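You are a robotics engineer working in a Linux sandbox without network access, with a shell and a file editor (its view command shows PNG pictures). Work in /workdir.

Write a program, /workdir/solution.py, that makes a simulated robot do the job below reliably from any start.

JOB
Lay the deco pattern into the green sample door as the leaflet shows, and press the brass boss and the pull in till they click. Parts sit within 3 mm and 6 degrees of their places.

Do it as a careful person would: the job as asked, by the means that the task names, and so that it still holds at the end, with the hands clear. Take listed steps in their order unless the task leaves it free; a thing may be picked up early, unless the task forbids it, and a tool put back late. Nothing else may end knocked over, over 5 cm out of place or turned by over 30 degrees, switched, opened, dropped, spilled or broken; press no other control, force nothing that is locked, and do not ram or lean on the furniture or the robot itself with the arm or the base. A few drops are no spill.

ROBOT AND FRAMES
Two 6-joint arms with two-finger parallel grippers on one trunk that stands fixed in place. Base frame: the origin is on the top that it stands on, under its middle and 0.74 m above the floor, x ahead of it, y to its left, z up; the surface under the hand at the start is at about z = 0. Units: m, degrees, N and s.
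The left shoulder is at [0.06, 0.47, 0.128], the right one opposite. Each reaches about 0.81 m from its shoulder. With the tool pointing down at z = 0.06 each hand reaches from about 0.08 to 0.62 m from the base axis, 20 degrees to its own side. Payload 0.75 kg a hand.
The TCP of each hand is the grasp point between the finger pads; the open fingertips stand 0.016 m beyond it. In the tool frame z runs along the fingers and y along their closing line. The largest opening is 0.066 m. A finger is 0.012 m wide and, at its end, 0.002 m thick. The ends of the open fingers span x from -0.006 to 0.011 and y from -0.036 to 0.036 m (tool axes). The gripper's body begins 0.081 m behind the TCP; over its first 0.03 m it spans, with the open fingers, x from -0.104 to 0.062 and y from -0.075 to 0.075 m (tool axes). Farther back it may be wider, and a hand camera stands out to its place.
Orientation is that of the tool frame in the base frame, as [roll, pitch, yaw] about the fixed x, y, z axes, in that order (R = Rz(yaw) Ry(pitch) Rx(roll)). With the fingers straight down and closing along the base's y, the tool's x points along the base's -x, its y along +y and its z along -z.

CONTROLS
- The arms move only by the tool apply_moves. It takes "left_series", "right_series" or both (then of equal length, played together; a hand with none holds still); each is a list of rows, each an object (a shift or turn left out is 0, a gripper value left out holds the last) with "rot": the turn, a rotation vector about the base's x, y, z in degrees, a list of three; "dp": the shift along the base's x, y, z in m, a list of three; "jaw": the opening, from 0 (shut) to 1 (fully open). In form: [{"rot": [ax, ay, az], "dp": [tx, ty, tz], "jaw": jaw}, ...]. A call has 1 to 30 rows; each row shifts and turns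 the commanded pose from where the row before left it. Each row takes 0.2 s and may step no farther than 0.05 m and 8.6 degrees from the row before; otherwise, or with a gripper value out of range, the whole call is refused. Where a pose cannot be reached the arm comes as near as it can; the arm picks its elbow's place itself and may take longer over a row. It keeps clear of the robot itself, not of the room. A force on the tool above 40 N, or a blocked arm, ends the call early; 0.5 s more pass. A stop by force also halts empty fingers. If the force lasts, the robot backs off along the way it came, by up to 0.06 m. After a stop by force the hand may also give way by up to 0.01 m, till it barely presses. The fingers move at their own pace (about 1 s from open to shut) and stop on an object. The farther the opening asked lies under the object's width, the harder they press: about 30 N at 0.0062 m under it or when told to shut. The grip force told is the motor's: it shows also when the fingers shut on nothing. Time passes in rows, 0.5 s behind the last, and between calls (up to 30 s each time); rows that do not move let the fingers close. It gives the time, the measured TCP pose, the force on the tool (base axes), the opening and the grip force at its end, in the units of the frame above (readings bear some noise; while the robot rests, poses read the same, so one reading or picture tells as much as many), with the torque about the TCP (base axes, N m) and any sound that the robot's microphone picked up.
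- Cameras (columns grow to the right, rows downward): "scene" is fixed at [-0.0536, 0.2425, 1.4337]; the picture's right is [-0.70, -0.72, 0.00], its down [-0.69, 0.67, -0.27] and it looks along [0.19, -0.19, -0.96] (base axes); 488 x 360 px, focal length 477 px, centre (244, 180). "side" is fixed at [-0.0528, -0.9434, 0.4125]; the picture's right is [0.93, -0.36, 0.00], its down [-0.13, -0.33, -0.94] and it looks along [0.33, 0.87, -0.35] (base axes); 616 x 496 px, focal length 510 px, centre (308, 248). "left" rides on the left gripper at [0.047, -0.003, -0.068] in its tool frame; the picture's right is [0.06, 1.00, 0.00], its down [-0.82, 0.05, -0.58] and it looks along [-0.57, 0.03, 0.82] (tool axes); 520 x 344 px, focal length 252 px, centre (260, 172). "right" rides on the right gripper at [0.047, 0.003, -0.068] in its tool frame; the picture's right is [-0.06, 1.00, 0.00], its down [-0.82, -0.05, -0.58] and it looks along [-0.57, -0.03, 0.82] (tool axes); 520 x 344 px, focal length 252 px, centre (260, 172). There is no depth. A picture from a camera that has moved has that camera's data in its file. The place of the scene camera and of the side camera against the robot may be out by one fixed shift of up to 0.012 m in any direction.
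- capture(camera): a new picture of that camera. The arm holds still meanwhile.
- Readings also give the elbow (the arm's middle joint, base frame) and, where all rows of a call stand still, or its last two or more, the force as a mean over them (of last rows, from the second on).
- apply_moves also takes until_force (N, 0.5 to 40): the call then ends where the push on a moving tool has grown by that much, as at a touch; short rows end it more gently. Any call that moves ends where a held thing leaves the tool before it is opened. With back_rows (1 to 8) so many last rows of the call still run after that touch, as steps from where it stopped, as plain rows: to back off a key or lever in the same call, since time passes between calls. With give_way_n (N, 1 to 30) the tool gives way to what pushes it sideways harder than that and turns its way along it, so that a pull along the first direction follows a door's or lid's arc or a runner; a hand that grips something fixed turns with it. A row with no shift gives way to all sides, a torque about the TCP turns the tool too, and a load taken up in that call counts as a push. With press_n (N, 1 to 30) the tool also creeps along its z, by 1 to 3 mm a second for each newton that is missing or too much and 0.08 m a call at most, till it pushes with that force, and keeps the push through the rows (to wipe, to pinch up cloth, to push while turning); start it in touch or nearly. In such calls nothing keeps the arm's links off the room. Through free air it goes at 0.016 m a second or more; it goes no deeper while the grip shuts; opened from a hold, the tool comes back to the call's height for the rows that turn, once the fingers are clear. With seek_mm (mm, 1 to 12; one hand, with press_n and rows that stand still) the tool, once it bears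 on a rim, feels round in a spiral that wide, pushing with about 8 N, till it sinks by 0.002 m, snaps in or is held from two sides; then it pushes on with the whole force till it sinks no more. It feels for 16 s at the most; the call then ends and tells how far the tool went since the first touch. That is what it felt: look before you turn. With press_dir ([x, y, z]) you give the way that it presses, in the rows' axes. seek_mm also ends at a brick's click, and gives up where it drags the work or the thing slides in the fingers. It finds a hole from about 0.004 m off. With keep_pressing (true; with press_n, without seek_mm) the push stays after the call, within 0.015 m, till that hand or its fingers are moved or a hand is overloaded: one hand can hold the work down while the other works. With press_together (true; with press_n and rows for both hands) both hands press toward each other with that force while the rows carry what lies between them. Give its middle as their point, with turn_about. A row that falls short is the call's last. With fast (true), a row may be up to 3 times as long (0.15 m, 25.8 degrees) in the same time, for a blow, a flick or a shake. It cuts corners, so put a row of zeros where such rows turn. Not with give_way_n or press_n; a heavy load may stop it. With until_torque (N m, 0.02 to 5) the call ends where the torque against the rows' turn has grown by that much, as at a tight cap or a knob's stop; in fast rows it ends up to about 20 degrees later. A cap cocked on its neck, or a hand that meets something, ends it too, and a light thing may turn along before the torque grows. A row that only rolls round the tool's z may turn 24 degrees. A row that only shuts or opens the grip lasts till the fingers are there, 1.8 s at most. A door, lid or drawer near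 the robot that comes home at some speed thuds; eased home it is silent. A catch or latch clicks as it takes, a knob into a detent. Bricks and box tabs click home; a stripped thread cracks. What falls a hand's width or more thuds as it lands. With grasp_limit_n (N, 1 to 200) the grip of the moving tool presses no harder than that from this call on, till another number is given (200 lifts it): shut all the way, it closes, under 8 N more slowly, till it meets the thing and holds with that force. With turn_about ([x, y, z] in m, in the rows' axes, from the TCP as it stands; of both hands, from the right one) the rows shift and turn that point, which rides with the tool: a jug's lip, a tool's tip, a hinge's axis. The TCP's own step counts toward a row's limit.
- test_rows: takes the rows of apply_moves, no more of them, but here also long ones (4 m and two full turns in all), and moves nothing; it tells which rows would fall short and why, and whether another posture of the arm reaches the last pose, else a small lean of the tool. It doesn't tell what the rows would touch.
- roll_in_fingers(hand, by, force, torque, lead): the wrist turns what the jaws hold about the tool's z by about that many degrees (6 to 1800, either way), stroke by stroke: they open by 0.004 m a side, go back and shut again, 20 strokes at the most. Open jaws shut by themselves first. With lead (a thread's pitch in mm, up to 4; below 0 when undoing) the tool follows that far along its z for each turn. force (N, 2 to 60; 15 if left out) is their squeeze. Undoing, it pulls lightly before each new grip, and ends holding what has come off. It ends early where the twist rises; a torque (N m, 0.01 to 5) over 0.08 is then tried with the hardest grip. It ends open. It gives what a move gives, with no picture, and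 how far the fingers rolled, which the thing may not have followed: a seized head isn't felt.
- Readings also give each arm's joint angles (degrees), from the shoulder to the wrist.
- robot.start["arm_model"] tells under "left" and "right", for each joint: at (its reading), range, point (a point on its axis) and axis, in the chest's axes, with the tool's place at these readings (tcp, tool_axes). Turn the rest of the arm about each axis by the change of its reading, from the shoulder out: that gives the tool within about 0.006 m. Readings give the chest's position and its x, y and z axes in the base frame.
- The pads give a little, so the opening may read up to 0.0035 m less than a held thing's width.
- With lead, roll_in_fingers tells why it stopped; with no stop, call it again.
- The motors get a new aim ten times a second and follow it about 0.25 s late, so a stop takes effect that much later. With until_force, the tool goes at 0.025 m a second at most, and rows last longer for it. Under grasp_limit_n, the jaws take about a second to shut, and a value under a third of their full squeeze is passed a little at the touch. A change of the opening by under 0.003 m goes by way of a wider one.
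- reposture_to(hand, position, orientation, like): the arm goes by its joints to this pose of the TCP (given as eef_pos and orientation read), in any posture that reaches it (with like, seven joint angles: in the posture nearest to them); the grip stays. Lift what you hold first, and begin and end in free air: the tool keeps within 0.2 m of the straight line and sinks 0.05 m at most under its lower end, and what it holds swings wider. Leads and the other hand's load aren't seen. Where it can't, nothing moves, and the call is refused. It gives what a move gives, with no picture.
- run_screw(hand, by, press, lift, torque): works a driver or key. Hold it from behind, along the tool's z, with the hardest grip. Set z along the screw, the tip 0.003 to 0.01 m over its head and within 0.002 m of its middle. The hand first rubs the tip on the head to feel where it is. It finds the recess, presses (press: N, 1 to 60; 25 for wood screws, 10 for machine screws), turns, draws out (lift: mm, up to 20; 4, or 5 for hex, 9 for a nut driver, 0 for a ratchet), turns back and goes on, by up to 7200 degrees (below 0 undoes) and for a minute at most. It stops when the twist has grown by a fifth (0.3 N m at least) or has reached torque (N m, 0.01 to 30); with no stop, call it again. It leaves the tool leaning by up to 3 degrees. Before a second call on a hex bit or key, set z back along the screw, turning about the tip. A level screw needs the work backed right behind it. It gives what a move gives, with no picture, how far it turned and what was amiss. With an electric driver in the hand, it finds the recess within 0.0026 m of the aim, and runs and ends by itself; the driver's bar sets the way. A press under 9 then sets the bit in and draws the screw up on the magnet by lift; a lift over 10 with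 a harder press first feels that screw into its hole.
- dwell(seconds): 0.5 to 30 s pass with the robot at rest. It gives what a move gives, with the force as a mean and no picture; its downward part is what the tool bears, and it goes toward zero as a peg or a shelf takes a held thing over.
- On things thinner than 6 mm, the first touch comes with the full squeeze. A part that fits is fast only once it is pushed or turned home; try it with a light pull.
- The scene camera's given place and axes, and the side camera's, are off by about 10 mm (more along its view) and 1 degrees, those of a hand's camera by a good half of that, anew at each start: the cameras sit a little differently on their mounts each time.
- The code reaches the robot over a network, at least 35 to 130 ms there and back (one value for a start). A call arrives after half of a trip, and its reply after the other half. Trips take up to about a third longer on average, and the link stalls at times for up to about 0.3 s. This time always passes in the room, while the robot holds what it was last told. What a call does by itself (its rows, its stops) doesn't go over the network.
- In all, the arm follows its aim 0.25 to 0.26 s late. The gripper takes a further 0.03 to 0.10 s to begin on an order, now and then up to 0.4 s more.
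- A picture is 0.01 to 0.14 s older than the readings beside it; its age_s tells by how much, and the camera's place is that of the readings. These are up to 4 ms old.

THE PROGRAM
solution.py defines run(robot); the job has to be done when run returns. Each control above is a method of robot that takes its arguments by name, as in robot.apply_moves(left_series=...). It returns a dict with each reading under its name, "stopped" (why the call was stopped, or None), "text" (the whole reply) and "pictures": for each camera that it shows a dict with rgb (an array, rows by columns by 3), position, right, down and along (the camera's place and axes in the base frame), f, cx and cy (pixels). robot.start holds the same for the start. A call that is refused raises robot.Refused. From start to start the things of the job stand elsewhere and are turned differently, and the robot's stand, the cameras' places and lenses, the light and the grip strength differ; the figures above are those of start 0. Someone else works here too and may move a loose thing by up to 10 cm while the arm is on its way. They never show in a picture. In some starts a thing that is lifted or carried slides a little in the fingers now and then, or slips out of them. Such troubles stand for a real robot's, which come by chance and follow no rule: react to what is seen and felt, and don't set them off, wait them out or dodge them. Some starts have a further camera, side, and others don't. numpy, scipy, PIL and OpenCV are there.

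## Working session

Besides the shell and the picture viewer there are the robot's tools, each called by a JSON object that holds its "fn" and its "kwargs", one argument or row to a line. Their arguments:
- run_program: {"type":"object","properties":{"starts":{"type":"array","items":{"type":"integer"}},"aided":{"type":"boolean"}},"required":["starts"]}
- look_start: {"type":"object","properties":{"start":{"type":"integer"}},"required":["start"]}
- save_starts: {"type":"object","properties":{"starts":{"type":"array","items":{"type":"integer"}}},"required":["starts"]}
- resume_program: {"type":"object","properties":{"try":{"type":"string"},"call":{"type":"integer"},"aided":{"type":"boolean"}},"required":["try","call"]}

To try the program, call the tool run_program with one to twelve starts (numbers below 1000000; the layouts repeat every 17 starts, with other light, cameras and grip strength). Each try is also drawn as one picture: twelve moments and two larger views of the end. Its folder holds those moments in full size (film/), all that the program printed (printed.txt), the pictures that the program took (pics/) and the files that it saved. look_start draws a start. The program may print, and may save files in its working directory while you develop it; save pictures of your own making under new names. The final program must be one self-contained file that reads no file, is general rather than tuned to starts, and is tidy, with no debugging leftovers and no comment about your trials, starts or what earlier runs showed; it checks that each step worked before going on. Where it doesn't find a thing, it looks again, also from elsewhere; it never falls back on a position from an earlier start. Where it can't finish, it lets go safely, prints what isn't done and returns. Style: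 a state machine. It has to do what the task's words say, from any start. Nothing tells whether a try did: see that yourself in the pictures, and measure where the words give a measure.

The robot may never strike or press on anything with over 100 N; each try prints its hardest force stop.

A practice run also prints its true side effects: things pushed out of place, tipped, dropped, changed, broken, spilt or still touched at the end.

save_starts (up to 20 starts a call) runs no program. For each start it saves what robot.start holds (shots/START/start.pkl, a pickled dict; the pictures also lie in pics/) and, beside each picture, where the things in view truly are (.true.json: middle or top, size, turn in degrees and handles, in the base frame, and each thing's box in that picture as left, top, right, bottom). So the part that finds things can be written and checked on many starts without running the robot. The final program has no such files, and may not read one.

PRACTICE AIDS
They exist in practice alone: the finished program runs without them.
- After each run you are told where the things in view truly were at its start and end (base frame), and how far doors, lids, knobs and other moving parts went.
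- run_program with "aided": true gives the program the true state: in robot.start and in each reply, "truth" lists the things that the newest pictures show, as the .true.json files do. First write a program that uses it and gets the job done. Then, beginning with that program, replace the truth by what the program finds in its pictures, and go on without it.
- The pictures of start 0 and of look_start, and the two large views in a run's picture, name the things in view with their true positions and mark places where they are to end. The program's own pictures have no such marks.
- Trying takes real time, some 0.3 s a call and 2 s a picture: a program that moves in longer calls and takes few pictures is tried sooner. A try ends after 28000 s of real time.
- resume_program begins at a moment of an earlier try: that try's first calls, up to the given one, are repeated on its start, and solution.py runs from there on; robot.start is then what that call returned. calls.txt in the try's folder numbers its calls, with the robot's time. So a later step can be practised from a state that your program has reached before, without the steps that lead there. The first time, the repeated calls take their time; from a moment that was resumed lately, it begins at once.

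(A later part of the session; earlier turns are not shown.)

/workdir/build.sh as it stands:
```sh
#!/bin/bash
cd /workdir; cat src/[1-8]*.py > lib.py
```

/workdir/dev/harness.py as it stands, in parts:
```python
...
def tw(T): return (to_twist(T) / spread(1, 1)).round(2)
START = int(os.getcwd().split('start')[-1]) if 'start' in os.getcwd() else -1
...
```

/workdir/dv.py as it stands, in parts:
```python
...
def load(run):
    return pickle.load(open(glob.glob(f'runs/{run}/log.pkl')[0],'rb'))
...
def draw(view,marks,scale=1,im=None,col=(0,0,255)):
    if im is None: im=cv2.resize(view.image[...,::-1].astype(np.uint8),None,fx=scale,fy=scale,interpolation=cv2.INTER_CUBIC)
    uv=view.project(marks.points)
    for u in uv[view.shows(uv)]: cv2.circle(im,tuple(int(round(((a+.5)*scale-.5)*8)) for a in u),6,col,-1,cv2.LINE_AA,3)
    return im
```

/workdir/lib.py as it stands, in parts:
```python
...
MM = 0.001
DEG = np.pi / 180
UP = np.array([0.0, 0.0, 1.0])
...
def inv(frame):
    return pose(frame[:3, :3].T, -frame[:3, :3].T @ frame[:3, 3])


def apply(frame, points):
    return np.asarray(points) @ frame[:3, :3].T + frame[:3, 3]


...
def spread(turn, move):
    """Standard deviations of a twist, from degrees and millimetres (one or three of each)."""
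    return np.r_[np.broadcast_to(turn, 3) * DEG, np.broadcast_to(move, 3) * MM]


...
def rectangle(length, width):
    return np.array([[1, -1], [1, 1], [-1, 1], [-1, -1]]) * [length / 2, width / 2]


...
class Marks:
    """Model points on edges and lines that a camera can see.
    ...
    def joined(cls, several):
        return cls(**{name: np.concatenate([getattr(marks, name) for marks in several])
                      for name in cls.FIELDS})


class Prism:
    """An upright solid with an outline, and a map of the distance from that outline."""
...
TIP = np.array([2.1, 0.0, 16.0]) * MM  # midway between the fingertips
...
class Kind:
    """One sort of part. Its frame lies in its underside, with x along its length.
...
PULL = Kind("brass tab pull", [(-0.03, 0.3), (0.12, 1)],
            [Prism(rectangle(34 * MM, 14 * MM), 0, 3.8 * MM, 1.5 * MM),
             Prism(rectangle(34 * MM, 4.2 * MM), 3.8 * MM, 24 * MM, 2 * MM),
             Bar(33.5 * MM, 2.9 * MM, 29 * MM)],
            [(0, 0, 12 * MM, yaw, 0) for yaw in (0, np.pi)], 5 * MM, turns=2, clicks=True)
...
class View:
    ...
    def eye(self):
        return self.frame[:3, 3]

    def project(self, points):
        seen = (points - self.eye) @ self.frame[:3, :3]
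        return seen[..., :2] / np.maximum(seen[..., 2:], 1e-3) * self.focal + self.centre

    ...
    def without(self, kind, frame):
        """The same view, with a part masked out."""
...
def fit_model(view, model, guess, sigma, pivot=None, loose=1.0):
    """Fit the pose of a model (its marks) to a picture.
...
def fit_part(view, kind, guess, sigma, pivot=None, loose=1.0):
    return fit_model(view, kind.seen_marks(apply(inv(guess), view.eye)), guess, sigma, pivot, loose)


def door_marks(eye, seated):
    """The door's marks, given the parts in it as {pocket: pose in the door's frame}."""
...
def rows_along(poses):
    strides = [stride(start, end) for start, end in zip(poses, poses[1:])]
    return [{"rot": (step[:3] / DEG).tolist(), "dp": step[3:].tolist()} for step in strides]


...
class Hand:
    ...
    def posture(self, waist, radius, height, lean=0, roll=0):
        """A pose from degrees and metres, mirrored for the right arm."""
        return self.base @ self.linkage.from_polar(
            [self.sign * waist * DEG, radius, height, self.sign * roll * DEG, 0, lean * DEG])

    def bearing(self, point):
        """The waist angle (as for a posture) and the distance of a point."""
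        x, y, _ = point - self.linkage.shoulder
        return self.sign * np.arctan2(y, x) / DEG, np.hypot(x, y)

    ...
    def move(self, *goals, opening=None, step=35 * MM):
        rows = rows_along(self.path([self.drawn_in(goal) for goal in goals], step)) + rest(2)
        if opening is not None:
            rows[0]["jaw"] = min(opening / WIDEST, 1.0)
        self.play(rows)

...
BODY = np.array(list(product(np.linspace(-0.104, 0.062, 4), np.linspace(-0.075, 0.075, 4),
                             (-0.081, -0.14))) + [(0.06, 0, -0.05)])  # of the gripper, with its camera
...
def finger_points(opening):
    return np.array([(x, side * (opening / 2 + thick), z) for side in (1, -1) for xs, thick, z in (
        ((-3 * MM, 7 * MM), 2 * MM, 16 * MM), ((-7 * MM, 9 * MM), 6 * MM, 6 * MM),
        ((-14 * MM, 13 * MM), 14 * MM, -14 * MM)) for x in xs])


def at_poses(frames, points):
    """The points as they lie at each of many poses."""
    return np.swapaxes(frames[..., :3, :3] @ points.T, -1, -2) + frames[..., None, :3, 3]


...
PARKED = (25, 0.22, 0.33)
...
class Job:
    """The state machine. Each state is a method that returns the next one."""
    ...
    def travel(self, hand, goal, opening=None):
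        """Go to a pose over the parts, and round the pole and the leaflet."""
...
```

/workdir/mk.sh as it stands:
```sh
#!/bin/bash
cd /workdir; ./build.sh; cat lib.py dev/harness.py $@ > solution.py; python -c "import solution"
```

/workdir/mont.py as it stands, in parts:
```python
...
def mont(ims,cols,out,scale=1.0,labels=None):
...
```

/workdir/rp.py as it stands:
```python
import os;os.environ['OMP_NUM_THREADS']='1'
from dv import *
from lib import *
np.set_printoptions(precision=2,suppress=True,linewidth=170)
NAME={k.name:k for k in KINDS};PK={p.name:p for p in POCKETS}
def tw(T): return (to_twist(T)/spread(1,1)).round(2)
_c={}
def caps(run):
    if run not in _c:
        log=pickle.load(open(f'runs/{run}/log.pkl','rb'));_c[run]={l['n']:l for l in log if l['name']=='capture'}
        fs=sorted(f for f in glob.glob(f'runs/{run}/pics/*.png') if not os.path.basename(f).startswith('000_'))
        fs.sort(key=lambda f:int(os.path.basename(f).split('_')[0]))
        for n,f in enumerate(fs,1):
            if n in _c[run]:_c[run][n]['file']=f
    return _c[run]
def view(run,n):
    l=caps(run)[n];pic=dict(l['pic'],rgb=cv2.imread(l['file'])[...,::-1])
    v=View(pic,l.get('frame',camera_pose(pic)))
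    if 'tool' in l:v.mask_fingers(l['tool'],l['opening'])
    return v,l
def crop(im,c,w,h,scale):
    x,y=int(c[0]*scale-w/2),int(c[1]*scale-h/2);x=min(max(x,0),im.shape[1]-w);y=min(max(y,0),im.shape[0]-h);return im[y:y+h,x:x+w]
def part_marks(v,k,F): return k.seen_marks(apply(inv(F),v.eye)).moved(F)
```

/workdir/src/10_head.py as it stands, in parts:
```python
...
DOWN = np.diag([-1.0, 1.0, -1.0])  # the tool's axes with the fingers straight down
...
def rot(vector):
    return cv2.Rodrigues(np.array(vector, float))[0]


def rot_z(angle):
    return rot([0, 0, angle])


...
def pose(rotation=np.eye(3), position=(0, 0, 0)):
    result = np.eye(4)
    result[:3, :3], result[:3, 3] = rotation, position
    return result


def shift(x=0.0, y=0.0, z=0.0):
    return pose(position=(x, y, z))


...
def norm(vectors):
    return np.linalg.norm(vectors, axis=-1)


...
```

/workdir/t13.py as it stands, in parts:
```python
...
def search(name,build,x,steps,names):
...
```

View /workdir/v/a.png

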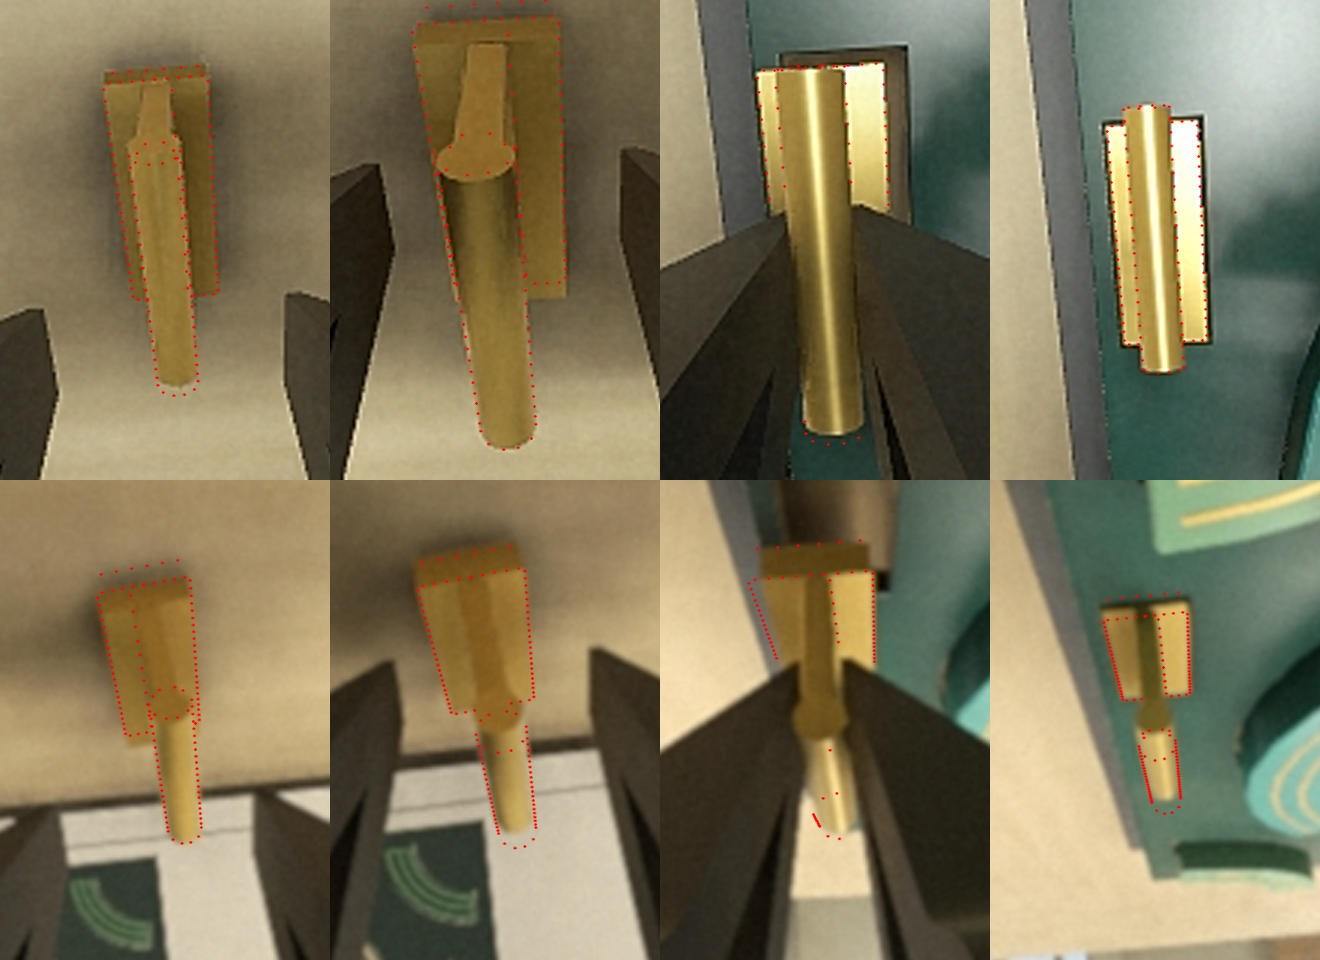

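```bash
cd /workdir && python - <<'E'
import json,glob
for f in glob.glob('shots/[0-3]/pics/*scene*.true.json'):
    for t in json.load(open(f))['things']:
        if 'brass' in t['name']: print(t)
E
cat > t29.py <<'E'
from rp import *
import lib
class Bar2(Bar):
    def __init__(s,length,radius,top):
        Prism.__init__(s,rectangle(length,2*radius),top-1.7*radius,top,2*MM);s.length,s.radius=length,radius
    def seen_marks(s,eye):
        axis=(s.high-s.radius)*UP;toward=np.arctan2(eye[2]-axis[2],eye[1]);marks=[]
        for side in(1,-1):
            angles=toward+side*np.array([88,50,15])*DEG
            out=np.c_[0*angles,np.cos(angles),np.sin(angles)]
            flank=np.outer(np.linspace(-.46,.46,16),[s.length,0,0])
            marks.append(Marks(axis+s.radius*out[0]+flank,np.tile(out[0],(16,1)),np.tile([1.,0,0],(16,1))))
            for end in(.5,-.5):
                marks.append(Marks(axis+s.radius*out+[end*s.length,0,0],np.tile([np.sign(end),0,0],(3,1)),np.cross([1,0,0],out)))
        return Marks.joined(marks)
def mk(p):
    L1,W1,h1,t,L3,r,T=np.array(p)*MM
    return Kind("b",PULL.tints,[Prism(rectangle(L1,W1),0,h1,1.5*MM),Prism(rectangle(L3,t),h1,T-1.7*r,2*MM),Bar2(L3,r,T)],[(0,0,.01,0,0)],.033,turns=2)
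V=[]
for run,ns in(('009_start0',(354,355,356,357,366,372,378,385)),('009_start3',(245,246,250,264,271))):
  for n in ns:
    v,l=view(run,n)
    G=l['tool']@l['held'] if l['held'] is not None else l['plan']['frame'] if l['state']!='release' else l['door']@inv(l['roomdoor'])@l['plan']['goal']
    V.append((v,G))
def ev(p,ret=False):
    k=mk(p);fs=[fit_part(v,k,G,spread([.5,1,1.5],[2,2,2.5])) for v,G in V]
    if ret:return k,fs
    return np.mean([f.quality for f in fs])
p=np.array([34,14,3.8,4,33.5,2.9,27.]);s=np.array([.01,.4,.4,.5,1,.2,1.2]);r=np.random.default_rng(0)
for g in range(7):
    P=p+s*r.normal(size=(32,7));E=np.array([ev(q) for q in P]);B=P[np.argsort(-E)[:8]];p=B.mean(0);s=.5*s+.5*B.std(0);print(p,s,E.max(),flush=True)
k,fs=ev(p,True)
print([(round(f.quality,2),round(float(f.frame[2,3]/MM),1)) for f in fs])
mont([crop(draw(v,part_marks(v,k,f.frame),3),v.project(apply(f.frame,[0,0,.016])),260,480,3) for (v,G),f in zip(V[1:],fs[1:])][:4]+[crop(draw(v,part_marks(v,k,f.frame),3),v.project(apply(f.frame,[0,0,.016])),260,480,3) for (v,G),f in zip(V,fs)][-6:],5,'v/a.png')
E
time python t29.py
```

```text
{'name': 'round brass boss', 'centre': [0.494, -0.014, 0.011], 'size': [0.033, 0.033, 0.022], 'yaw': -26.0, 'tilt': 0, 'foot_top_z': [0.0, 0.022], 'box': [274, 126, 285, 139]}
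{'name': 'brass tab pull', 'centre': [0.551, 0.008, 0.015], 'size': [0.034, 0.014, 0.029], 'yaw': 9.0, 'tilt': 0, 'foot_top_z': [0.0, 0.029], 'box': [266, 108, 273, 123]}
{'name': 'round brass boss', 'centre': [0.458, -0.013, 0.011], 'size': [0.033, 0.033, 0.022], 'yaw': 69.0, 'tilt': 0, 'foot_top_z': [0.0, 0.022], 'box': [220, 119, 231, 130]}
{'name': 'brass tab pull', 'centre': [0.337, -0.32, 0.015], 'size': [0.034, 0.014, 0.029], 'yaw': 71.0, 'tilt': 0, 'foot_top_z': [0.0, 0.029], 'box': [323, 122, 335, 129]}
{'name': 'round brass boss', 'centre': [0.432, 0.072, 0.011], 'size': [0.033, 0.033, 0.022], 'yaw': -72.0, 'tilt': 0, 'foot_top_z': [0.0, 0.022], 'box': [166, 159, 177, 170]}
{'name': 'brass tab pull', 'centre': [0.471, -0.071, 0.015], 'size': [0.034, 0.014, 0.029], 'yaw': -1.0, 'tilt': 0, 'foot_top_z': [0.0, 0.029], 'box': [191, 121, 201, 132]}
{'name': 'round brass boss', 'centre': [0.414, 0.41, 0.011], 'size': [0.033, 0.033, 0.022], 'yaw': -180.0, 'tilt': 0, 'foot_top_z': [0.0, 0.022], 'box': [215, 67, 225, 78]}
{'name': 'brass tab pull', 'centre': [0.478, -0.166, 0.015], 'size': [0.034, 0.014, 0.029], 'yaw': -89.0, 'tilt': 0, 'foot_top_z': [0.0, 0.029], 'box': [347, 187, 359, 200]}
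[34.   13.98  3.89  3.74 33.76  2.92 27.35] [0.01 0.31 0.36 0.44 0.89 0.15 0.96] 0.8184909922204178
[34.   14.08  4.19  3.73 33.88  2.98 27.23] [0.01 0.25 0.4  0.41 0.89 0.12 0.69] 0.8254671361061902
[34.   14.08  4.36  3.74 33.96  2.95 27.15] [0.01 0.15 0.27 0.34 0.75 0.09 0.55] 0.8278835341517735
[33.99 14.03  4.33  3.76 34.03  2.98 27.06] [0.01 0.11 0.21 0.28 0.46 0.07 0.48] 0.8328096269993163
[34.   13.99  4.36  3.71 33.96  3.   27.03] [0.01 0.09 0.16 0.33 0.38 0.06 0.42] 0.8316689305159285
[34.   14.02  4.37  3.62 34.01  3.01 27.08] [0.01 0.09 0.15 0.31 0.31 0.05 0.34] 0.8337725888040795
[33.99 14.05  4.41  3.72 34.15  3.02 26.95] [0.01 0.07 0.12 0.25 0.23 0.05 0.24] 0.8355877679278156
[(0.86, 2.2), (0.85, 2.9), (0.81, 2.5), (0.82, 2.9), (0.84, 2.2), (0.94, 26.6), (0.96, 27.5), (0.97, 18.7), (0.65, 2.6), (0.73, 2.3), (0.81, 30.1), (0.78, 33.0), (0.84, 19.8)]
real	1m51.458s
user	1m40.170s
sys	0m0.305s
```

View /workdir/v/a.png

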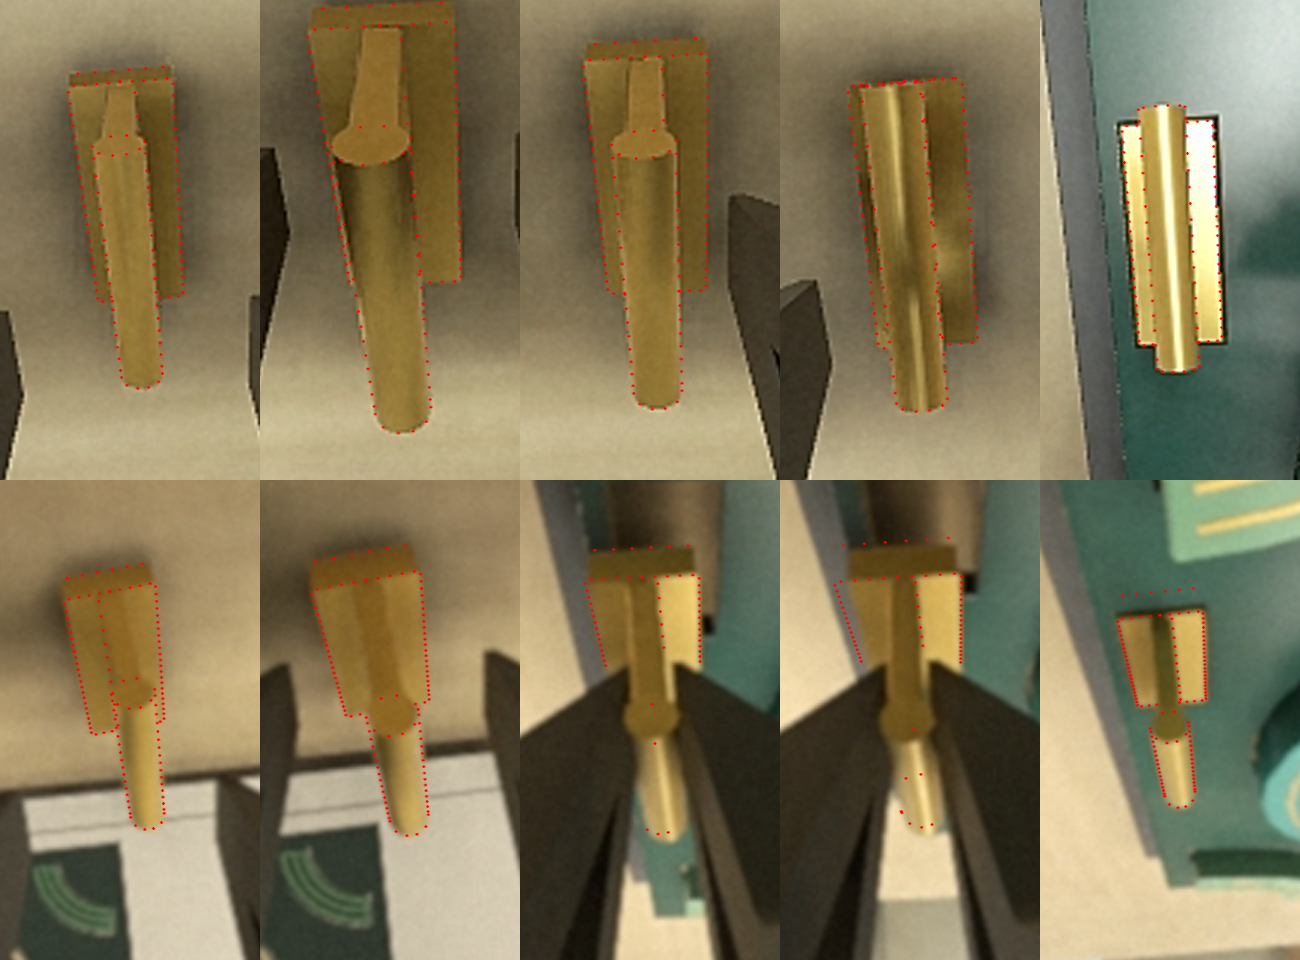

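```bash
cd /workdir && sed -i '/^p=np.array(\[34/,$d' t29.py && cat >> t29.py <<'E'
k=mk([34,14,4.4,3.8,34,3,27]);ims=[]
for run,n in(('009_start0',384),('009_start0',385),('009_start3',270),('009_start3',271)):
    v,l=view(run,n);seated={PK[a]:b for a,b in l['seated'].items()}
    seat=l['door']@inv(l['roomdoor'])@l['plan']['goal']
    fd=fit_model(v.without(PULL,seat),door_marks(apply(inv(l['door']),v.eye),seated),l['door'],spread(.7,2.5),pivot=shift(*l['tool'][:3,3]))
    seat=fd.frame@inv(l['roomdoor'])@l['plan']['goal']
    f=fit_part(v,k,seat@shift(z=2*MM),spread([1,1,1.5],[2,2,2.5]))
    print(run,n,round(fd.quality,2),round(f.quality,2),tw(inv(seat)@f.frame),f.sigma/spread(1,1),apply(inv(seat),v.eye)/MM)
    im=cv2.resize(v.image[...,::-1].astype(np.uint8),None,fx=5,fy=5,interpolation=cv2.INTER_CUBIC)
    ims.append(crop(im,v.project(apply(f.frame,[-.01,0,.006])),320,420,5))
mont(ims,4,'v/a.png')
E
python t29.py; ls runs/00[5-8]*/ | head -40
```

```text
009_start0 384 0.85 0.95 [-0.56 -0.33  0.13  0.44  0.17  1.57] [0.31 0.41 0.38 0.15 0.12 0.37] [16.57 -3.46 95.86]
009_start0 385 0.83 0.97 [-0.5  -0.19  0.12  0.31  0.39  2.62] [0.29 0.48 0.3  0.15 0.09 0.59] [  5.27  -2.55 134.26]
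009_start3 270 0.59 0.84 [ 0.23 -0.32 -0.5  -0.12  0.07  0.8 ] [0.68 0.78 0.48 0.83 0.1  0.35] [-97.25   4.37  48.96]
009_start3 271 0.57 0.84 [ 0.95 -0.7   0.12  0.33  1.14  0.53] [0.35 0.52 0.38 0.98 0.1  0.48] [-124.45    2.82   68.5 ]
runs/005_start1/:
calls.txt
film
film.png
log.pkl
pics
printed.txt
solution.py

runs/005_start11/:
calls.txt
film
film.png
log.pkl
pics
printed.txt
solution.py

runs/005_start4/:
calls.txt
film
film.png
log.pkl
pics
printed.txt
solution.py

runs/005_start6/:
calls.txt
film
film.png
log.pkl
pics
printed.txt
solution.py

runs/006_start0/:
calls.txt
film
film.png
```

View /workdir/v/a.png

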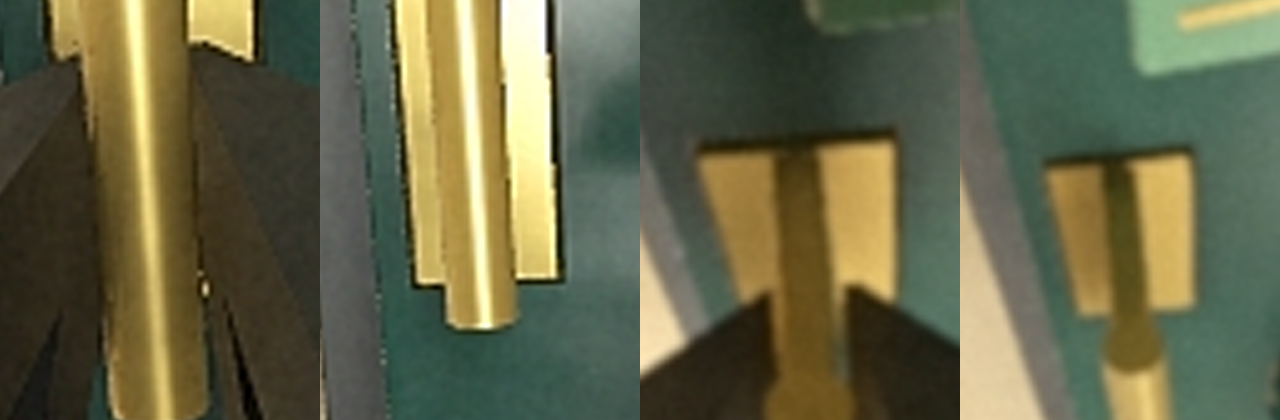

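```bash
cd /workdir && grep -n -E "=====|body|blocked" runs/009_start0/notes.txt | cut -c1-290 | awk 'NR<40' ; grep -E "body" runs/009_start3/notes.txt | cut -c1-290 | head -5
```

```text
15:===== left round brass boss -> round brass boss (middle) cost 2.1 at [431.  71.   0.] lean -20 sway 0 polar [-1.27  0.52  0.1   0.22]
24:===== right round brass boss -> round brass boss (middle) cost 1.7 at [451. -14.   0.] lean -10 sway 0 polar [ 1.11  0.39  0.11 -0.06]
56:===== right gold half ring -> gold half ring (right) cost 2.0 at [ 474. -237.    0.] lean 0 sway 0 polar [1.03 0.39 0.11 2.4 ]
82:===== left gold half ring -> gold half ring (left) cost 2.4 at [ 88. 176.   0.] lean 10 sway 0 polar [-1.25  0.53  0.11 -2.17]
125:===== left gold half ring -> gold half ring (left) cost 3.0 at [ 91. 175.   0.] lean 0 sway 0 polar [-1.23  0.55  0.11  1.53]
155:===== right long teal arc -> long teal arc (far) cost 1.4 at [  98. -323.    0.] lean 0 sway 0 polar [0.93 0.46 0.11 0.45]
159:   ! 328 None ["right hand out of reach, approached as far as the arm can: row 1 (row 1: the arm would meet the robot's body; short by 0.004 m and 0.0 degrees)"]
161:   ! 330 None ["right hand out of reach, approached as far as the arm can: row 3 (row 3: the arm would meet the robot's body; short by 0.01 m and 0.0 degrees)"]
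163:   ! 332 None ["right hand out of reach, approached as far as the arm can: row 1 (row 1: the arm would meet the robot's body; short by 0.005 m and 0.0 degrees)"]
165:   ! 334 None ["right hand out of reach, approached as far as the arm can: row 1 (row 1: the arm would meet the robot's body; short by 0.014 m and 0.0 degrees)"]
168:   ! 338 None ["right hand out of reach, approached as far as the arm can: row 1 (row 1: the arm would meet the robot's body; short by 0.006 m and 0.0 degrees)"]
170:   ! 340 None ["right hand out of reach, approached as far as the arm can: row 1 (row 1: the arm would meet the robot's body; short by 0.007 m and 0.0 degrees)"]
172:   ! 342 None ["right hand out of reach, approached as far as the arm can: row 1 (row 1: the arm would meet the robot's body; short by 0.013 m and 0.0 degrees)"]
175:===== right long teal arc -> long teal arc (far) cost 2.2 at [  99. -325.    0.] lean 20 sway 0 polar [0.99 0.52 0.1  0.39]
179:   ! 347 None ["right hand out of reach, approached as far as the arm can: row 2 (row 2: the arm would meet the robot's body; short by 0.018 m and 0.0 degrees)"]
181:   ! 349 None ["right hand out of reach, approached as far as the arm can: row 3 (row 3: the arm would meet the robot's body; short by 0.011 m and 0.0 degrees)"]
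183:   ! 351 None ["right hand out of reach, approached as far as the arm can: row 1 (row 1: the arm would meet the robot's body; short by 0.004 m and 1.0 degrees)"]
185:   ! 353 None ["right hand out of reach, approached as far as the arm can: row 1 (row 1: the arm would meet the robot's body; short by 0.014 m and 0.0 degrees)"]
187:   ! 355 None ["right hand out of reach, approached as far as the arm can: row 1 (row 1: the arm would meet the robot's body; short by 0.005 m and 1.0 degrees)"]
189:   ! 357 None ["right hand out of reach, approached as far as the arm can: row 1 (row 1: the arm would meet the robot's body; short by 0.015 m and 0.0 degrees)"]
191:   ! 359 None ["right hand out of reach, approached as far as the arm can: row 1 (row 1: the arm would meet the robot's body; short by 0.005 m and 1.0 degrees)"]
193:   ! 361 None ["right hand out of reach, approached as far as the arm can: row 1 (row 1: the arm would meet the robot's body; short by 0.014 m and 0.0 degrees)"]
196:===== right long teal arc -> long teal arc (near) cost 1.6 at [  99. -324.    0.] lean 0 sway 0 polar [1.28 0.38 0.11 0.49]
198:   ! 364 stopped in row 4 (right hand): the arm was blocked (arm near the robot's body); the commanded pose is now the measured one ['stops so far: 1', "stopped in row 4 (right hand): the arm was blocked (arm near the robot's body); the commanded pose is now the measured one"]
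199:>> A move was cut short: stopped in row 4 (right hand): the arm was blocked (arm near the robot's body); the commanded pose is now the measured one
202:===== right long teal arc -> long teal arc (near) cost 1.6 at [  99. -324.    0.] lean 0 sway 0 polar [1.28 0.38 0.11 0.49]
204:   ! 365 None ["right hand out of reach, approached as far as the arm can: row 2 (row 2: the arm would meet the robot's body; short by 0.008 m and 8.0 degrees)", 'stops so far: 1']
207:   ! 367 None ["right hand out of reach, approached as far as the arm can: row 1 (row 1: the arm would meet the robot's body; short by 0.009 m and 8.0 degrees)", 'stops so far: 1']
209:   ! 369 None ["right hand out of reach, approached as far as the arm can: row 2 (row 2: the arm would meet the robot's body; short by 0.006 m and 5.0 degrees)", 'stops so far: 1']
211:   ! 371 None ["right hand out of reach, approached as far as the arm can: row 1 (row 1: the arm would meet the robot's body; short by 0.008 m and 8.0 degrees)", 'stops so far: 1']
213:   ! 373 None ["right hand out of reach, approached as far as the arm can: row 1 (row 1: the arm would meet the robot's body; short by 0.01 m and 8.0 degrees)", 'stops so far: 1']
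215:   ! 375 None ["right hand out of reach, approached as far as the arm can: row 1 (row 1: the arm would meet the robot's body; short by 0.008 m and 8.0 degrees)", 'stops so far: 1']
217:   ! 377 None ["right hand out of reach, approached as far as the arm can: row 1 (row 1: the arm would meet the robot's body; short by 0.01 m and 8.0 degrees)", 'stops so far: 1']
219:   ! 379 None ["right hand out of reach, approached as far as the arm can: row 1 (row 1: the arm would meet the robot's body; short by 0.009 m and 8.0 degrees)", 'stops so far: 1']
221:   ! 381 None ["right hand out of reach, approached as far as the arm can: row 1 (row 1: the arm would meet the robot's body; short by 0.012 m and 8.0 degrees)", 'stops so far: 1']
224:===== left long teal arc -> long teal arc (near) cost 2.4 at [527. 238.   0.] lean -10 sway 0 polar [-1.35  0.52  0.11 -0.41]
257:===== right long teal arc -> long teal arc (far) cost 3.1 at [  99. -324.    0.] lean -20 sway 0 polar [0.85 0.39 0.1  0.53]
265:   ! 413 None ["right hand out of reach, approached as far as the arm can: row 2 (row 2: the arm would meet the robot's body; short by 0.025 m and 1.0 degrees)", 'stops so far: 1']
267:   ! 415 None ["right hand out of reach, approached as far as the arm can: row 4 (row 4: the arm would meet the robot's body; short by 0.013 m and 0.0 degrees)", 'stops so far: 1']
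   ! 468 None ["left hand out of reach, approached as far as the arm can: row 1 (row 1: the arm would meet the robot's body; short by 0.007 m and 0.0 degrees)"]
   ! 472 None ["left hand out of reach, approached as far as the arm can: row 1 (row 1: the arm would meet the robot's body; short by 0.004 m and 0.0 degrees)"]
   ! 476 None ["left hand out of reach, approached as far as the arm can: row 1 (row 1: the arm would meet the robot's body; short by 0.003 m and 0.0 degrees)"]
   ! 480 None ["left hand out of reach, approached as far as the arm can: row 1 (row 1: the arm would meet the robot's body; short by 0.003 m and 0.0 degrees)"]
   ! 486 None ["right hand out of reach, approached as far as the arm can: row 2 (row 2: the arm would meet the robot's body; short by 0.004 m and 0.0 degrees)"]
```

```bash
cd /workdir && cat > dev/probe_body.py <<'E'

def run(robot):
    job = Job(robot); out = []
    for hand in job.hands: job.travel(hand, hand.posture(*PARKED), 42 * MM)
    hand = job.hands[1]; sh = hand.linkage.shoulder
    def tool_at(p, yaw, lean, sway=0): return pose(rot_z(yaw) @ rot([sway, 0, 0]) @ rot([0, lean, 0]) @ DOWN, p) @ shift(*-TIP)
    def probe(tag, tools):
        poses = [hand.reading] + tools
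        r = robot.test_rows(right_series=rows_along(poses))
        out.append((tag, tools, {k: v for k, v in r.items() if k != 'pictures'}))
    part = START % 2
    if part == 0:
        for waist in (15, 75):
            hand.move(hand.posture(-waist, 0.28, 0.2))
            for roll in range(-150, 151, 30):
                for lean in (0, 20, -20, 35, -35):
                    w = waist * DEG
                    probe(('own', waist, roll, lean), [tool_at(sh * [1, 1, 0] + [r * np.cos(w), r * np.sin(w), 0.0095], w + roll * DEG, lean * DEG) for r in np.linspace(0.28, 0.077, 30)])
    else:
        for ang in (-70, -20, 30):
            a = ang * DEG; d = np.array([np.cos(a), np.sin(a), 0])
            wa, dist = hand.bearing(0.22 * d)
            hand.move(hand.posture(wa, min(dist, 0.5), 0.2))
            for roll in range(-150, 151, 30):
                for lean in (0, 20, -20):
                    probe(('pole', ang, roll, lean), [tool_at(r * d + [0, 0, 0.0095], -wa * DEG + roll * DEG, lean * DEG) for r in np.linspace(0.25, 0.047, 30)])
    pickle.dump(out, open('probe.pkl', 'wb'))
    print(out[0][2]['text'][:900]); print(out[7][2]['text'][:900])
E
./mk.sh dev/probe_body.py
```

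```text
(no output)
```

{"fn": "run_program", "kwargs": {
  "starts": [0,1],
  "aided": true
}}

```text
start 0: the program ran to its end; ended at 31 s after 114 calls; force stops 0; side effects: none; picture: runs/010_start0/film.png
truly, at the start (base frame, m): gold half ring middle [0.094, 0.189, 0.009], turned 156.0 degrees; gold half ring middle [0.485, -0.242, 0.009], turned 73.0 degrees; long teal arc middle [0.097, -0.315, 0.009], turned 176.0 degrees; long teal arc middle [0.533, 0.232, 0.009], turned 34.0 degrees; long cream arc middle [0.405, 0.355, 0.009], turned 67.0 degrees; long cream arc middle [0.536, -0.371, 0.009], turned 173.0 degrees; short green arc middle [0.298, 0.187, 0.009], turned 29.0 degrees; short green arc middle [0.201, 0.312, 0.009], turned -152.0 degrees; short green arc middle [0.293, -0.346, 0.009], turned -94.0 degrees; short green arc middle [0.214, -0.354, 0.009], turned 103.0 degrees; orange diamond middle [0.192, 0.16, 0.009], turned -175.0 degrees; orange diamond middle [0.351, -0.499, 0.009], turned -90.0 degrees; round brass boss middle [0.432, 0.072, 0.011], turned -72.0 degrees; brass tab pull middle [0.471, -0.071, 0.015], turned -1.0 degrees; sample door middle [0.25, -0.09, 0.012], turned -90.0 degrees; leaflet middle [0.652, -0.083, 0.133], turned -88.0 degrees
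truly, at the end (base frame, m): gold half ring middle [0.094, 0.189, 0.009], turned 156.0 degrees; gold half ring middle [0.485, -0.242, 0.009], turned 73.0 degrees; long teal arc middle [0.097, -0.315, 0.009], turned 176.0 degrees; long teal arc middle [0.533, 0.232, 0.009], turned 34.0 degrees; long cream arc middle [0.405, 0.355, 0.009], turned 67.0 degrees; long cream arc middle [0.536, -0.371, 0.009], turned 173.0 degrees; short green arc middle [0.298, 0.187, 0.009], turned 29.0 degrees; short green arc middle [0.201, 0.312, 0.009], turned -152.0 degrees; short green arc middle [0.293, -0.346, 0.009], turned -94.0 degrees; short green arc middle [0.214, -0.354, 0.009], turned 103.0 degrees; orange diamond middle [0.192, 0.16, 0.009], turned -175.0 degrees; orange diamond middle [0.351, -0.499, 0.009], turned -90.0 degrees; round brass boss middle [0.432, 0.072, 0.011], turned -72.0 degrees; brass tab pull middle [0.471, -0.071, 0.015], turned -1.0 degrees; sample door middle [0.25, -0.09, 0.012], turned -90.0 degrees
right hand would fall short: row 19, 20, 21, 22, 23, 24, 25, 26, 27, 28, 29, 30 (row 19: the arm would meet the robot's body; short by 0.007 m and 0.0 degrees; no clear posture reaches the last pose from here)
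right hand would fall short: row 20, 21, 22, 23, 24, 25, 26, 27, 28, 29, 30 (row 20: the arm would meet the robot's body; short by 0.01 m and 0.0 degrees; no clear posture reaches the last pose from here)

start 1: the program ran to its end; ended at 25 s after 104 calls; force stops 0; side effects: none; picture: runs/010_start1/film.png
truly, at the start (base frame, m): gold half ring middle [0.081, 0.134, 0.009], turned -156.0 degrees; gold half ring middle [0.566, -0.217, 0.009], turned 30.0 degrees; long teal arc middle [0.25, -0.288, 0.009], turned -157.0 degrees; long teal arc middle [0.445, 0.484, 0.009], turned -163.0 degrees; long cream arc middle [0.364, 0.283, 0.009], turned 93.0 degrees; long cream arc middle [0.497, -0.013, 0.009], turned -117.0 degrees; short green arc middle [0.476, 0.18, 0.009], turned -124.0 degrees; short green arc middle [0.236, 0.396, 0.009], turned -79.0 degrees; short green arc middle [0.443, -0.231, 0.009], turned 156.0 degrees; short green arc middle [0.362, -0.398, 0.009], turned 74.0 degrees; orange diamond middle [0.056, 0.246, 0.009], turned -170.0 degrees; orange diamond middle [0.515, -0.348, 0.009], turned -176.0 degrees; round brass boss middle [0.414, 0.41, 0.011], turned -180.0 degrees; brass tab pull middle [0.478, -0.166, 0.015], turned -89.0 degrees; right-hand model door middle [0.374, -0.94, 0.042], turned -90.0 degrees
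truly, at the end (base frame, m): gold half ring middle [0.081, 0.134, 0.009], turned -156.0 degrees; gold half ring middle [0.566, -0.217, 0.009], turned 30.0 degrees; long teal arc middle [0.25, -0.288, 0.009], turned -157.0 degrees; long teal arc middle [0.445, 0.484, 0.009], turned -163.0 degrees; long cream arc middle [0.364, 0.283, 0.009], turned 93.0 degrees; long cream arc middle [0.497, -0.013, 0.009], turned -117.0 degrees; short green arc middle [0.476, 0.18, 0.009], turned -124.0 degrees; short green arc middle [0.236, 0.396, 0.009], turned -79.0 degrees; short green arc middle [0.443, -0.231, 0.009], turned 156.0 degrees; short green arc middle [0.362, -0.398, 0.009], turned 74.0 degrees; orange diamond middle [0.056, 0.246, 0.009], turned -170.0 degrees; orange diamond middle [0.515, -0.348, 0.009], turned -176.0 degrees; round brass boss middle [0.414, 0.41, 0.011], turned -180.0 degrees; brass tab pull middle [0.478, -0.166, 0.015], turned -89.0 degrees; sample door middle [0.3, 0.01, 0.012], turned -90.0 degrees
right hand would fall short: row 26, 27, 28, 29, 30 (row 26: the arm would meet the robot's body; short by 0.006 m and 0.0 degrees; no clear posture reaches the last pose from here)
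right hand would fall short: row 25, 26, 27, 28, 29, 30 (row 25: the arm would meet the robot's body; short by 0.007 m and 0.0 degrees; no clear posture reaches the last pose from here)
```

```bash
cd /workdir && cat > t30.py <<'E'
from rp import *
import re
D=[]
for s in(0,1):
    for tag,tools,r in pickle.load(open(f'runs/010_start{s}/probe.pkl','rb')):
        t=r.get('right hand would fall short')
        m=re.search(r'\(row (\d+): ([^;]*);',t) if t else None
        n=int(m.group(1)) if m else 31;why=m.group(2) if m else ''
        D.append((tag,tools,n,why))
pickle.dump(D,open('/tmp/probe.pkl','wb'))
import collections
T=collections.defaultdict(dict)
for tag,tools,n,why in D:
    rs=np.linspace(.28,.077,30) if tag[0]=='own' else np.linspace(.25,.047,30)
    T[tag[0],tag[1],tag[3]][tag[2]]=('%3d'%(rs[min(n,30)-1]*1000))+(' ' if 'body' in why else '-' if not why else '*')
for k,v in T.items():print(str(k).ljust(20),' '.join(v.values()))
print(set(d[3] for d in D))
E
python t30.py
```

```text
('own', 15, 0)       154  161  154  161  140  133  154  161  154  161  147 
('own', 15, 20)      224  168  154  140  119  112  126  147  154  175  224 
('own', 15, -20)     133  147  154  175  182  196  182  168  154  140  126 
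('own', 15, 35)      245  196  168  133  112  105  119  140  168  210  245 
('own', 15, -35)     119  140  168  203  196  210  203  196  168  133  112 
('own', 75, 0)       147  147  147  147  140  126  140  147  147  147  147 
('own', 75, 20)      210  161  147  140  119   98  119  140  147  161  217 
('own', 75, -20)     119  140  140  161  175  182  175  161  147  140  119 
('own', 75, 35)      245  196  168  133  112   98  112  126  161  196  238 
('own', 75, -35)     112  126  161  196  189  196  196  189  161  133  112 
('pole', -70, 0)      74   74   96  103   89   74  124   89   96   96   89 
('pole', -70, 20)     53   68   81  103  117  145  180  103  117   89   74 
('pole', -70, -20)   117   96  109   89   74   61   68   68   81  103  109 
('pole', -20, 0)      89   74   68   68   89   89   89   74  109   89   89 
('pole', -20, 20)     81   68   53   61   74   81  103   96  173   89  109 
('pole', -20, -20)   103   89  124   96  109   89   81   68   53   61   74 
('pole', 30, 0)      250* 250* 250* 250* 250* 250* 250* 250* 250* 250* 250*
('pole', 30, 20)      89   81  250* 250* 250* 250* 250* 250* 250* 159  159 
('pole', 30, -20)    250* 250* 250* 109  109   96   89   81  250* 250* 250*
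{'joint 2 at its end (1 is at the shoulder)', 'the arm is stretched', "the arm would meet the robot's body"}
```

```bash
cd /workdir && cat > t31.py <<'E'
from rp import *
D=pickle.load(open('/tmp/probe.pkl','rb'))
sh=np.array([.06,-.47])
FP=finger_points(.042)
def first(tools,c,cyl,body,m):
    P=at_poses(np.array(tools),np.vstack([body,FP]));r=norm(P[...,:2]-c);z=P[...,2]
    g=np.min([np.maximum(r-w,z-h) for w,h in cyl],0).min(1)-m
    return (np.nonzero(g<0)[0].tolist()+[30])[0]+1
def box(x0,x1,y,z0,cut):
    o=[(x0,y-cut),(x0+cut,y),(x1-cut,y),(x1,y-cut),(x0,0),(x1,0),((x0+x1)/2,y)];o+=[(a,-b) for a,b in o]
    return np.array([(a,b,z) for a,b in o for z in(z0,-.14)]+[(.06,0,-.05)])
r=np.random.default_rng(0)
own=[d for d in D if d[0][0]=='own'];pole=[d for d in D if d[0][0]=='pole' and 'body' in d[3]]
def err(p,DD,c,body):
    cyl=np.reshape(p,(-1,2));return np.array([first(d[1],c,cyl,body,0)-d[2] for d in DD])*7
for name,body in(('BODY',BODY),('cut',box(-.104,.062,.075,-.081,.04)),('cut',box(-.104,.062,.075,-.081,.06))):
  for DD,c,p,s in((own,sh,np.array([.11,.03,.08,.09,.05,.17]),.015),(pole,np.zeros(2),np.array([.06,.03,.03,.3]),.015)):
    s=np.ones(len(p))*s
    for g in range(12):
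        P=p+s*r.normal(size=(30,len(p)));E=np.array([(lambda e:(np.where(e>0,3,1)*e**2).mean())(err(q,DD,c,body)) for q in P]);B=P[np.argsort(E)[:6]];p=B.mean(0);s=.6*s+.4*B.std(0)
    e=err(p,DD,c,body);print(name,p*1000,np.percentile(e,[0,5,25,50,75,95,100]))
E
time python t31.py
```

```text
BODY [118.46  53.21  84.05  88.53  35.72 131.84] [-35.   -21.   -14.    -7.     0.    17.85  21.  ]
BODY [ 70.75  50.82  12.2  289.87] [-84. -49. -21. -14.   0.  35.  91.]
cut [121.35  44.96  94.95  88.29  33.67 171.97] [-35.   -21.   -12.25  -7.     5.25  14.    21.  ]
cut [ 62.04  44.17  20.82 305.67] [-63.  -34.3 -14.   -7.   -3.5   7.   14. ]
cut [120.    44.03 105.06  91.36  70.61 163.83] [-42. -28.  -7.  -7.   0.  14.  14.]
cut [ 57.93  45.92  31.2  296.35] [-56.  -37.1 -14.   -7.    0.    7.   21. ]
real	0m19.483s
user	0m19.224s
sys	0m0.096s
```

```bash
cd /workdir && sed -n '82,122p' runs/009_start0/notes.txt | cut -c1-200; grep -n "loose \[" runs/009_start3/notes.txt | head -1 | cut -c1-700
```

```text
===== left gold half ring -> gold half ring (left) cost 2.4 at [ 88. 176.   0.] lean 10 sway 0 polar [-1.25  0.53  0.11 -2.17]
[approach] call 174 t=317 cpu=65
  p80 loose q 0.80 tool-aim [ -0.93  -0.31   2.09  14.92   1.52 -79.18] z -0.3
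[grasp] call 179 t=331 cpu=67
  p81 loose q 0.83 tool-aim [  0.33  -0.33   0.12  -1.64  -3.68 -33.13] z 0.3
  p82 loose q 0.79 tool-aim [ 0.05 -0.22 -0.29  0.03  2.17  0.5 ] z 0.4
[carry] call 184 t=338 cpu=67
[insert] call 186 t=345 cpu=68
  p83 rel [ 2.76  1.   -0.76 -2.83  1.42 37.87] off 7.95 drop 34.7 top 38.5 held [-0.1 -0.5 -0.6  0.   0.4  0.7] q [0.85, 0.85, 0.71] 382 tz 63.0
  p84 rel [ 1.34  0.97  0.63  4.28 -2.1  14.35] off 4.36 drop 11.5 top 14.8 held [-0.  -0.2  0.2 -0.6  0.5  0.7] q [0.87, 0.85, 0.74] 292 tz 39.0
  p85 rel [ 1.17  0.53  0.15 -1.3  -2.02 11.91] off 2.00 drop 8.9 top 12.2 held [ 0.  -0.2  0.2 -0.6  0.5  0.8] q [0.87, 0.88, 0.72] 285 tz 37.0
  p86 rel [ 0.31 -0.45 -0.56  3.22 -0.71 12.72] off 3.47 drop 9.7 top 13.0 held [-0.  -0.6 -0.5  0.   0.5  1. ] q [0.87, 0.88, 0.73] 274 tz 38.0
  p87 rel [-0.35  0.13  0.83 -1.12 -2.43 11.39] off 2.75 drop 8.4 top 11.7 held [ 0.  -0.5  0.3 -0.6  0.5  0.8] q [0.89, 0.89, 0.71] 288 tz 37.0
  p88 rel [-0.2  -0.32 -0.34  1.61  0.28 12.76] off 2.58 drop 9.8 top 13.2 held [ 0.  -0.5  0.3 -0.6  0.5  0.8] q [0.9, 0.9, 0.75] 279 tz 38.0
  p89 rel [-0.69  0.    0.28 -2.13 -1.12 11.33] off 2.90 drop 8.3 top 11.8 held [ 0.1 -0.5  0.3 -0.6  0.5  0.8] q [0.9, 0.9, 0.71] 294 tz 37.0
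  p90 rel [-0.88 -0.7  -1.04  3.13 -2.31 12.63] off 3.83 drop 9.6 top 13.8 held [ 0.1 -0.8 -0.4  0.1  0.5  1.1] q [0.87, 0.89, 0.74] 290 tz 38.0
  p91 rel [-0.88  0.02  0.85 -0.83 -1.79 12.11] off 2.24 drop 9.1 top 12.7 held [ 0.2 -0.6  0.3 -0.6  0.5  0.9] q [0.89, 0.89, 0.72] 293 tz 38.0
  p92 rel [-0.69 -0.38  0.01  2.25 -2.25 11.65] off 1.97 drop 8.6 top 12.4 held [ 0.2 -0.6  0.4 -0.6  0.5  0.9] q [0.88, 0.86, 0.74] 284 tz 37.0
  p93 rel [-0.68 -0.53 -0.7  -0.69 -1.15 11.58] off 1.93 drop 8.6 top 12.4 held [ 0.2 -0.8 -0.4  0.1  0.5  1. ] q [0.87, 0.9, 0.7] 289 tz 37.0
  p94 rel [-0.69  0.13  0.81 -0.37 -1.13  8.28] off 1.55 drop 5.3 top 8.8 held [ 0.2 -0.6  0.3 -0.6  0.6  0.9] q [0.89, 0.9, 0.75] 258 tz 34.0
  p95 rel [-0.6  -0.44 -0.61  1.45 -1.07 14.08] off 1.82 drop 11.1 top 14.8 held [ 0.2 -0.9 -0.3  0.1  0.5  1.1] q [0.88, 0.9, 0.75] 294 tz 39.0
  p96 rel [-1.23 -0.46 -0.19  1.46 -1.45 12.81] off 1.17 drop 9.8 top 13.9 held [ 0.2 -0.9 -0.3  0.1  0.5  1. ] q [0.87, 0.89, 0.75] 288 tz 38.0
  p97 rel [-0.65 -0.01  0.78 -2.07 -2.89 12.52] off 3.70 drop 9.5 top 12.9 held [ 0.2 -0.6  0.4 -0.6  0.5  0.9] q [0.89, 0.87, 0.71] 299 tz 38.0
  p98 rel [-1.04 -0.27 -0.7   3.02 -1.08 12.67] off 3.30 drop 9.6 top 13.5 held [ 0.2 -0.8 -0.4  0.1  0.5  1. ] q [0.87, 0.89, 0.73] 283 tz 38.0
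  p99 rel [-0.95  0.11  0.68 -1.08 -1.25 11.2 ] off 2.26 drop 8.2 top 11.9 held [ 0.2 -0.6  0.4 -0.6  0.5  0.8] q [0.88, 0.88, 0.71] 287 tz 37.0
  p100 rel [-0.76 -0.57 -0.45  1.88 -1.45 11.34] off 1.91 drop 8.3 top 12.3 held [ 0.1 -0.9 -0.3  0.1  0.5  1. ] q [0.88, 0.9, 0.74] 273 tz 37.0
  p101 rel [-0.59  0.1   0.5  -1.67 -0.03 10.86] off 3.02 drop 7.9 top 11.3 held [ 0.2 -0.7  0.4 -0.5  0.5  0.8] q [0.9, 0.9, 0.74] 280 tz 36.0
  p102 rel [-1.39 -0.85 -0.41  0.85 -3.45 13.93] off 2.11 drop 10.8 top 15.5 held [ 0.2 -0.8 -0.3  0.   0.5  1. ] q [0.89, 0.89, 0.71] 316 tz 39.0
  p103 rel [-0.73 -0.17 -0.26  1.13 -1.03 11.81] off 1.08 drop 8.8 top 12.4 held [ 0.1 -1.  -0.4  0.2  0.5  1. ] q [0.87, 0.89, 0.74] 279 tz 37.0
  p104 rel [-1.16 -0.66  0.   -0.04 -2.89 13.23] off 1.31 drop 10.2 top 14.5 held [ 0.1 -0.9 -0.3  0.1  0.5  1. ] q [0.88, 0.88, 0.71] 313 tz 39.0
  p105 rel [-0.9  -0.26  0.67  0.75 -2.48 11.84] off 1.76 drop 8.8 top 12.6 held [ 0.2 -0.6  0.3 -0.5  0.5  0.9] q [0.89, 0.89, 0.71] 287 tz 37.0
  p106 rel [-0.77 -0.17 -0.58  1.27 -0.64 11.66] off 1.78 drop 8.7 top 12.3 held [ 0.1 -0.9 -0.4  0.2  0.5  1. ] q [0.89, 0.89, 0.73] 279 tz 37.0
  p107 rel [-0.75 -0.08  0.42  0.09 -0.92 12.04] off 1.17 drop 9.0 top 12.6 held [ 0.2 -0.7  0.4 -0.6  0.5  0.9] q [0.89, 0.89, 0.73] 280 tz 38.0
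  p108 rel [-0.9  -0.58 -0.5   0.54 -1.72 12.05] off 0.74 drop 9.0 top 13.1 held [ 0.2 -0.9 -0.3  0.1  0.5  1. ] q [0.86, 0.89, 0.72] 288 tz 37.0
  p109 rel [-1.13  0.01  0.66  0.37 -2.09 11.42] off 1.36 drop 8.4 top 12.1 held [ 0.1 -0.8  0.4 -0.5  0.5  0.9] q [0.89, 0.89, 0.74] 284 tz 37.0
  p110 rel [-0.8  -0.51 -0.67  1.98 -0.77 13.25] off 2.44 drop 10.2 top 14.2 held [ 0.2 -1.  -0.3  0.1  0.5  1. ] q [0.86, 0.89, 0.74] 286 tz 39.0
  p111 rel [-0.63  0.05  0.76 -0.34 -1.17 10.94] off 1.60 drop 7.9 top 11.4 held [ 0.2 -0.7  0.4 -0.5  0.5  0.9] q [0.9, 0.89, 0.73] 273 tz 36.0
  p112 rel [-0.77 -0.55 -0.78  1.22 -2.5  10.78] off 2.24 drop 7.7 top 11.7 held [ 0.2 -1.  -0.4  0.2  0.5  1.1] q [0.87, 0.89, 0.72] 280 tz 36.0
  p113 rel [-1.12  0.09  0.69 -0.45 -0.33 14.87] off 2.71 drop 11.9 top 15.6 held [ 0.2 -0.7  0.3 -0.5  0.5  0.9] q [0.9, 0.9, 0.72] 303 tz 40.0
[put_back] call 247 t=428 cpu=73
[carry] call 247 t=428 cpu=73
13:  loose [('teal', 51, -169, 0.41), ('green', 355, -416, 0.29), ('teal', 383, 293, 0.41), ('orange', 195, 410, 0.33), ('green', 124, 283, 0.34), ('orange', 225, -434, 0.28), ('cream', 356, -243, 0.22), ('green', 459, 514, 0.21), ('brass', 496, -12, 0.12), ('half', 536, -364, 0.21), ('tab', 551, 10, 0.1), ('cream', 532, 123, 0.2), ('green', 473, -257, 0.08)]
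```

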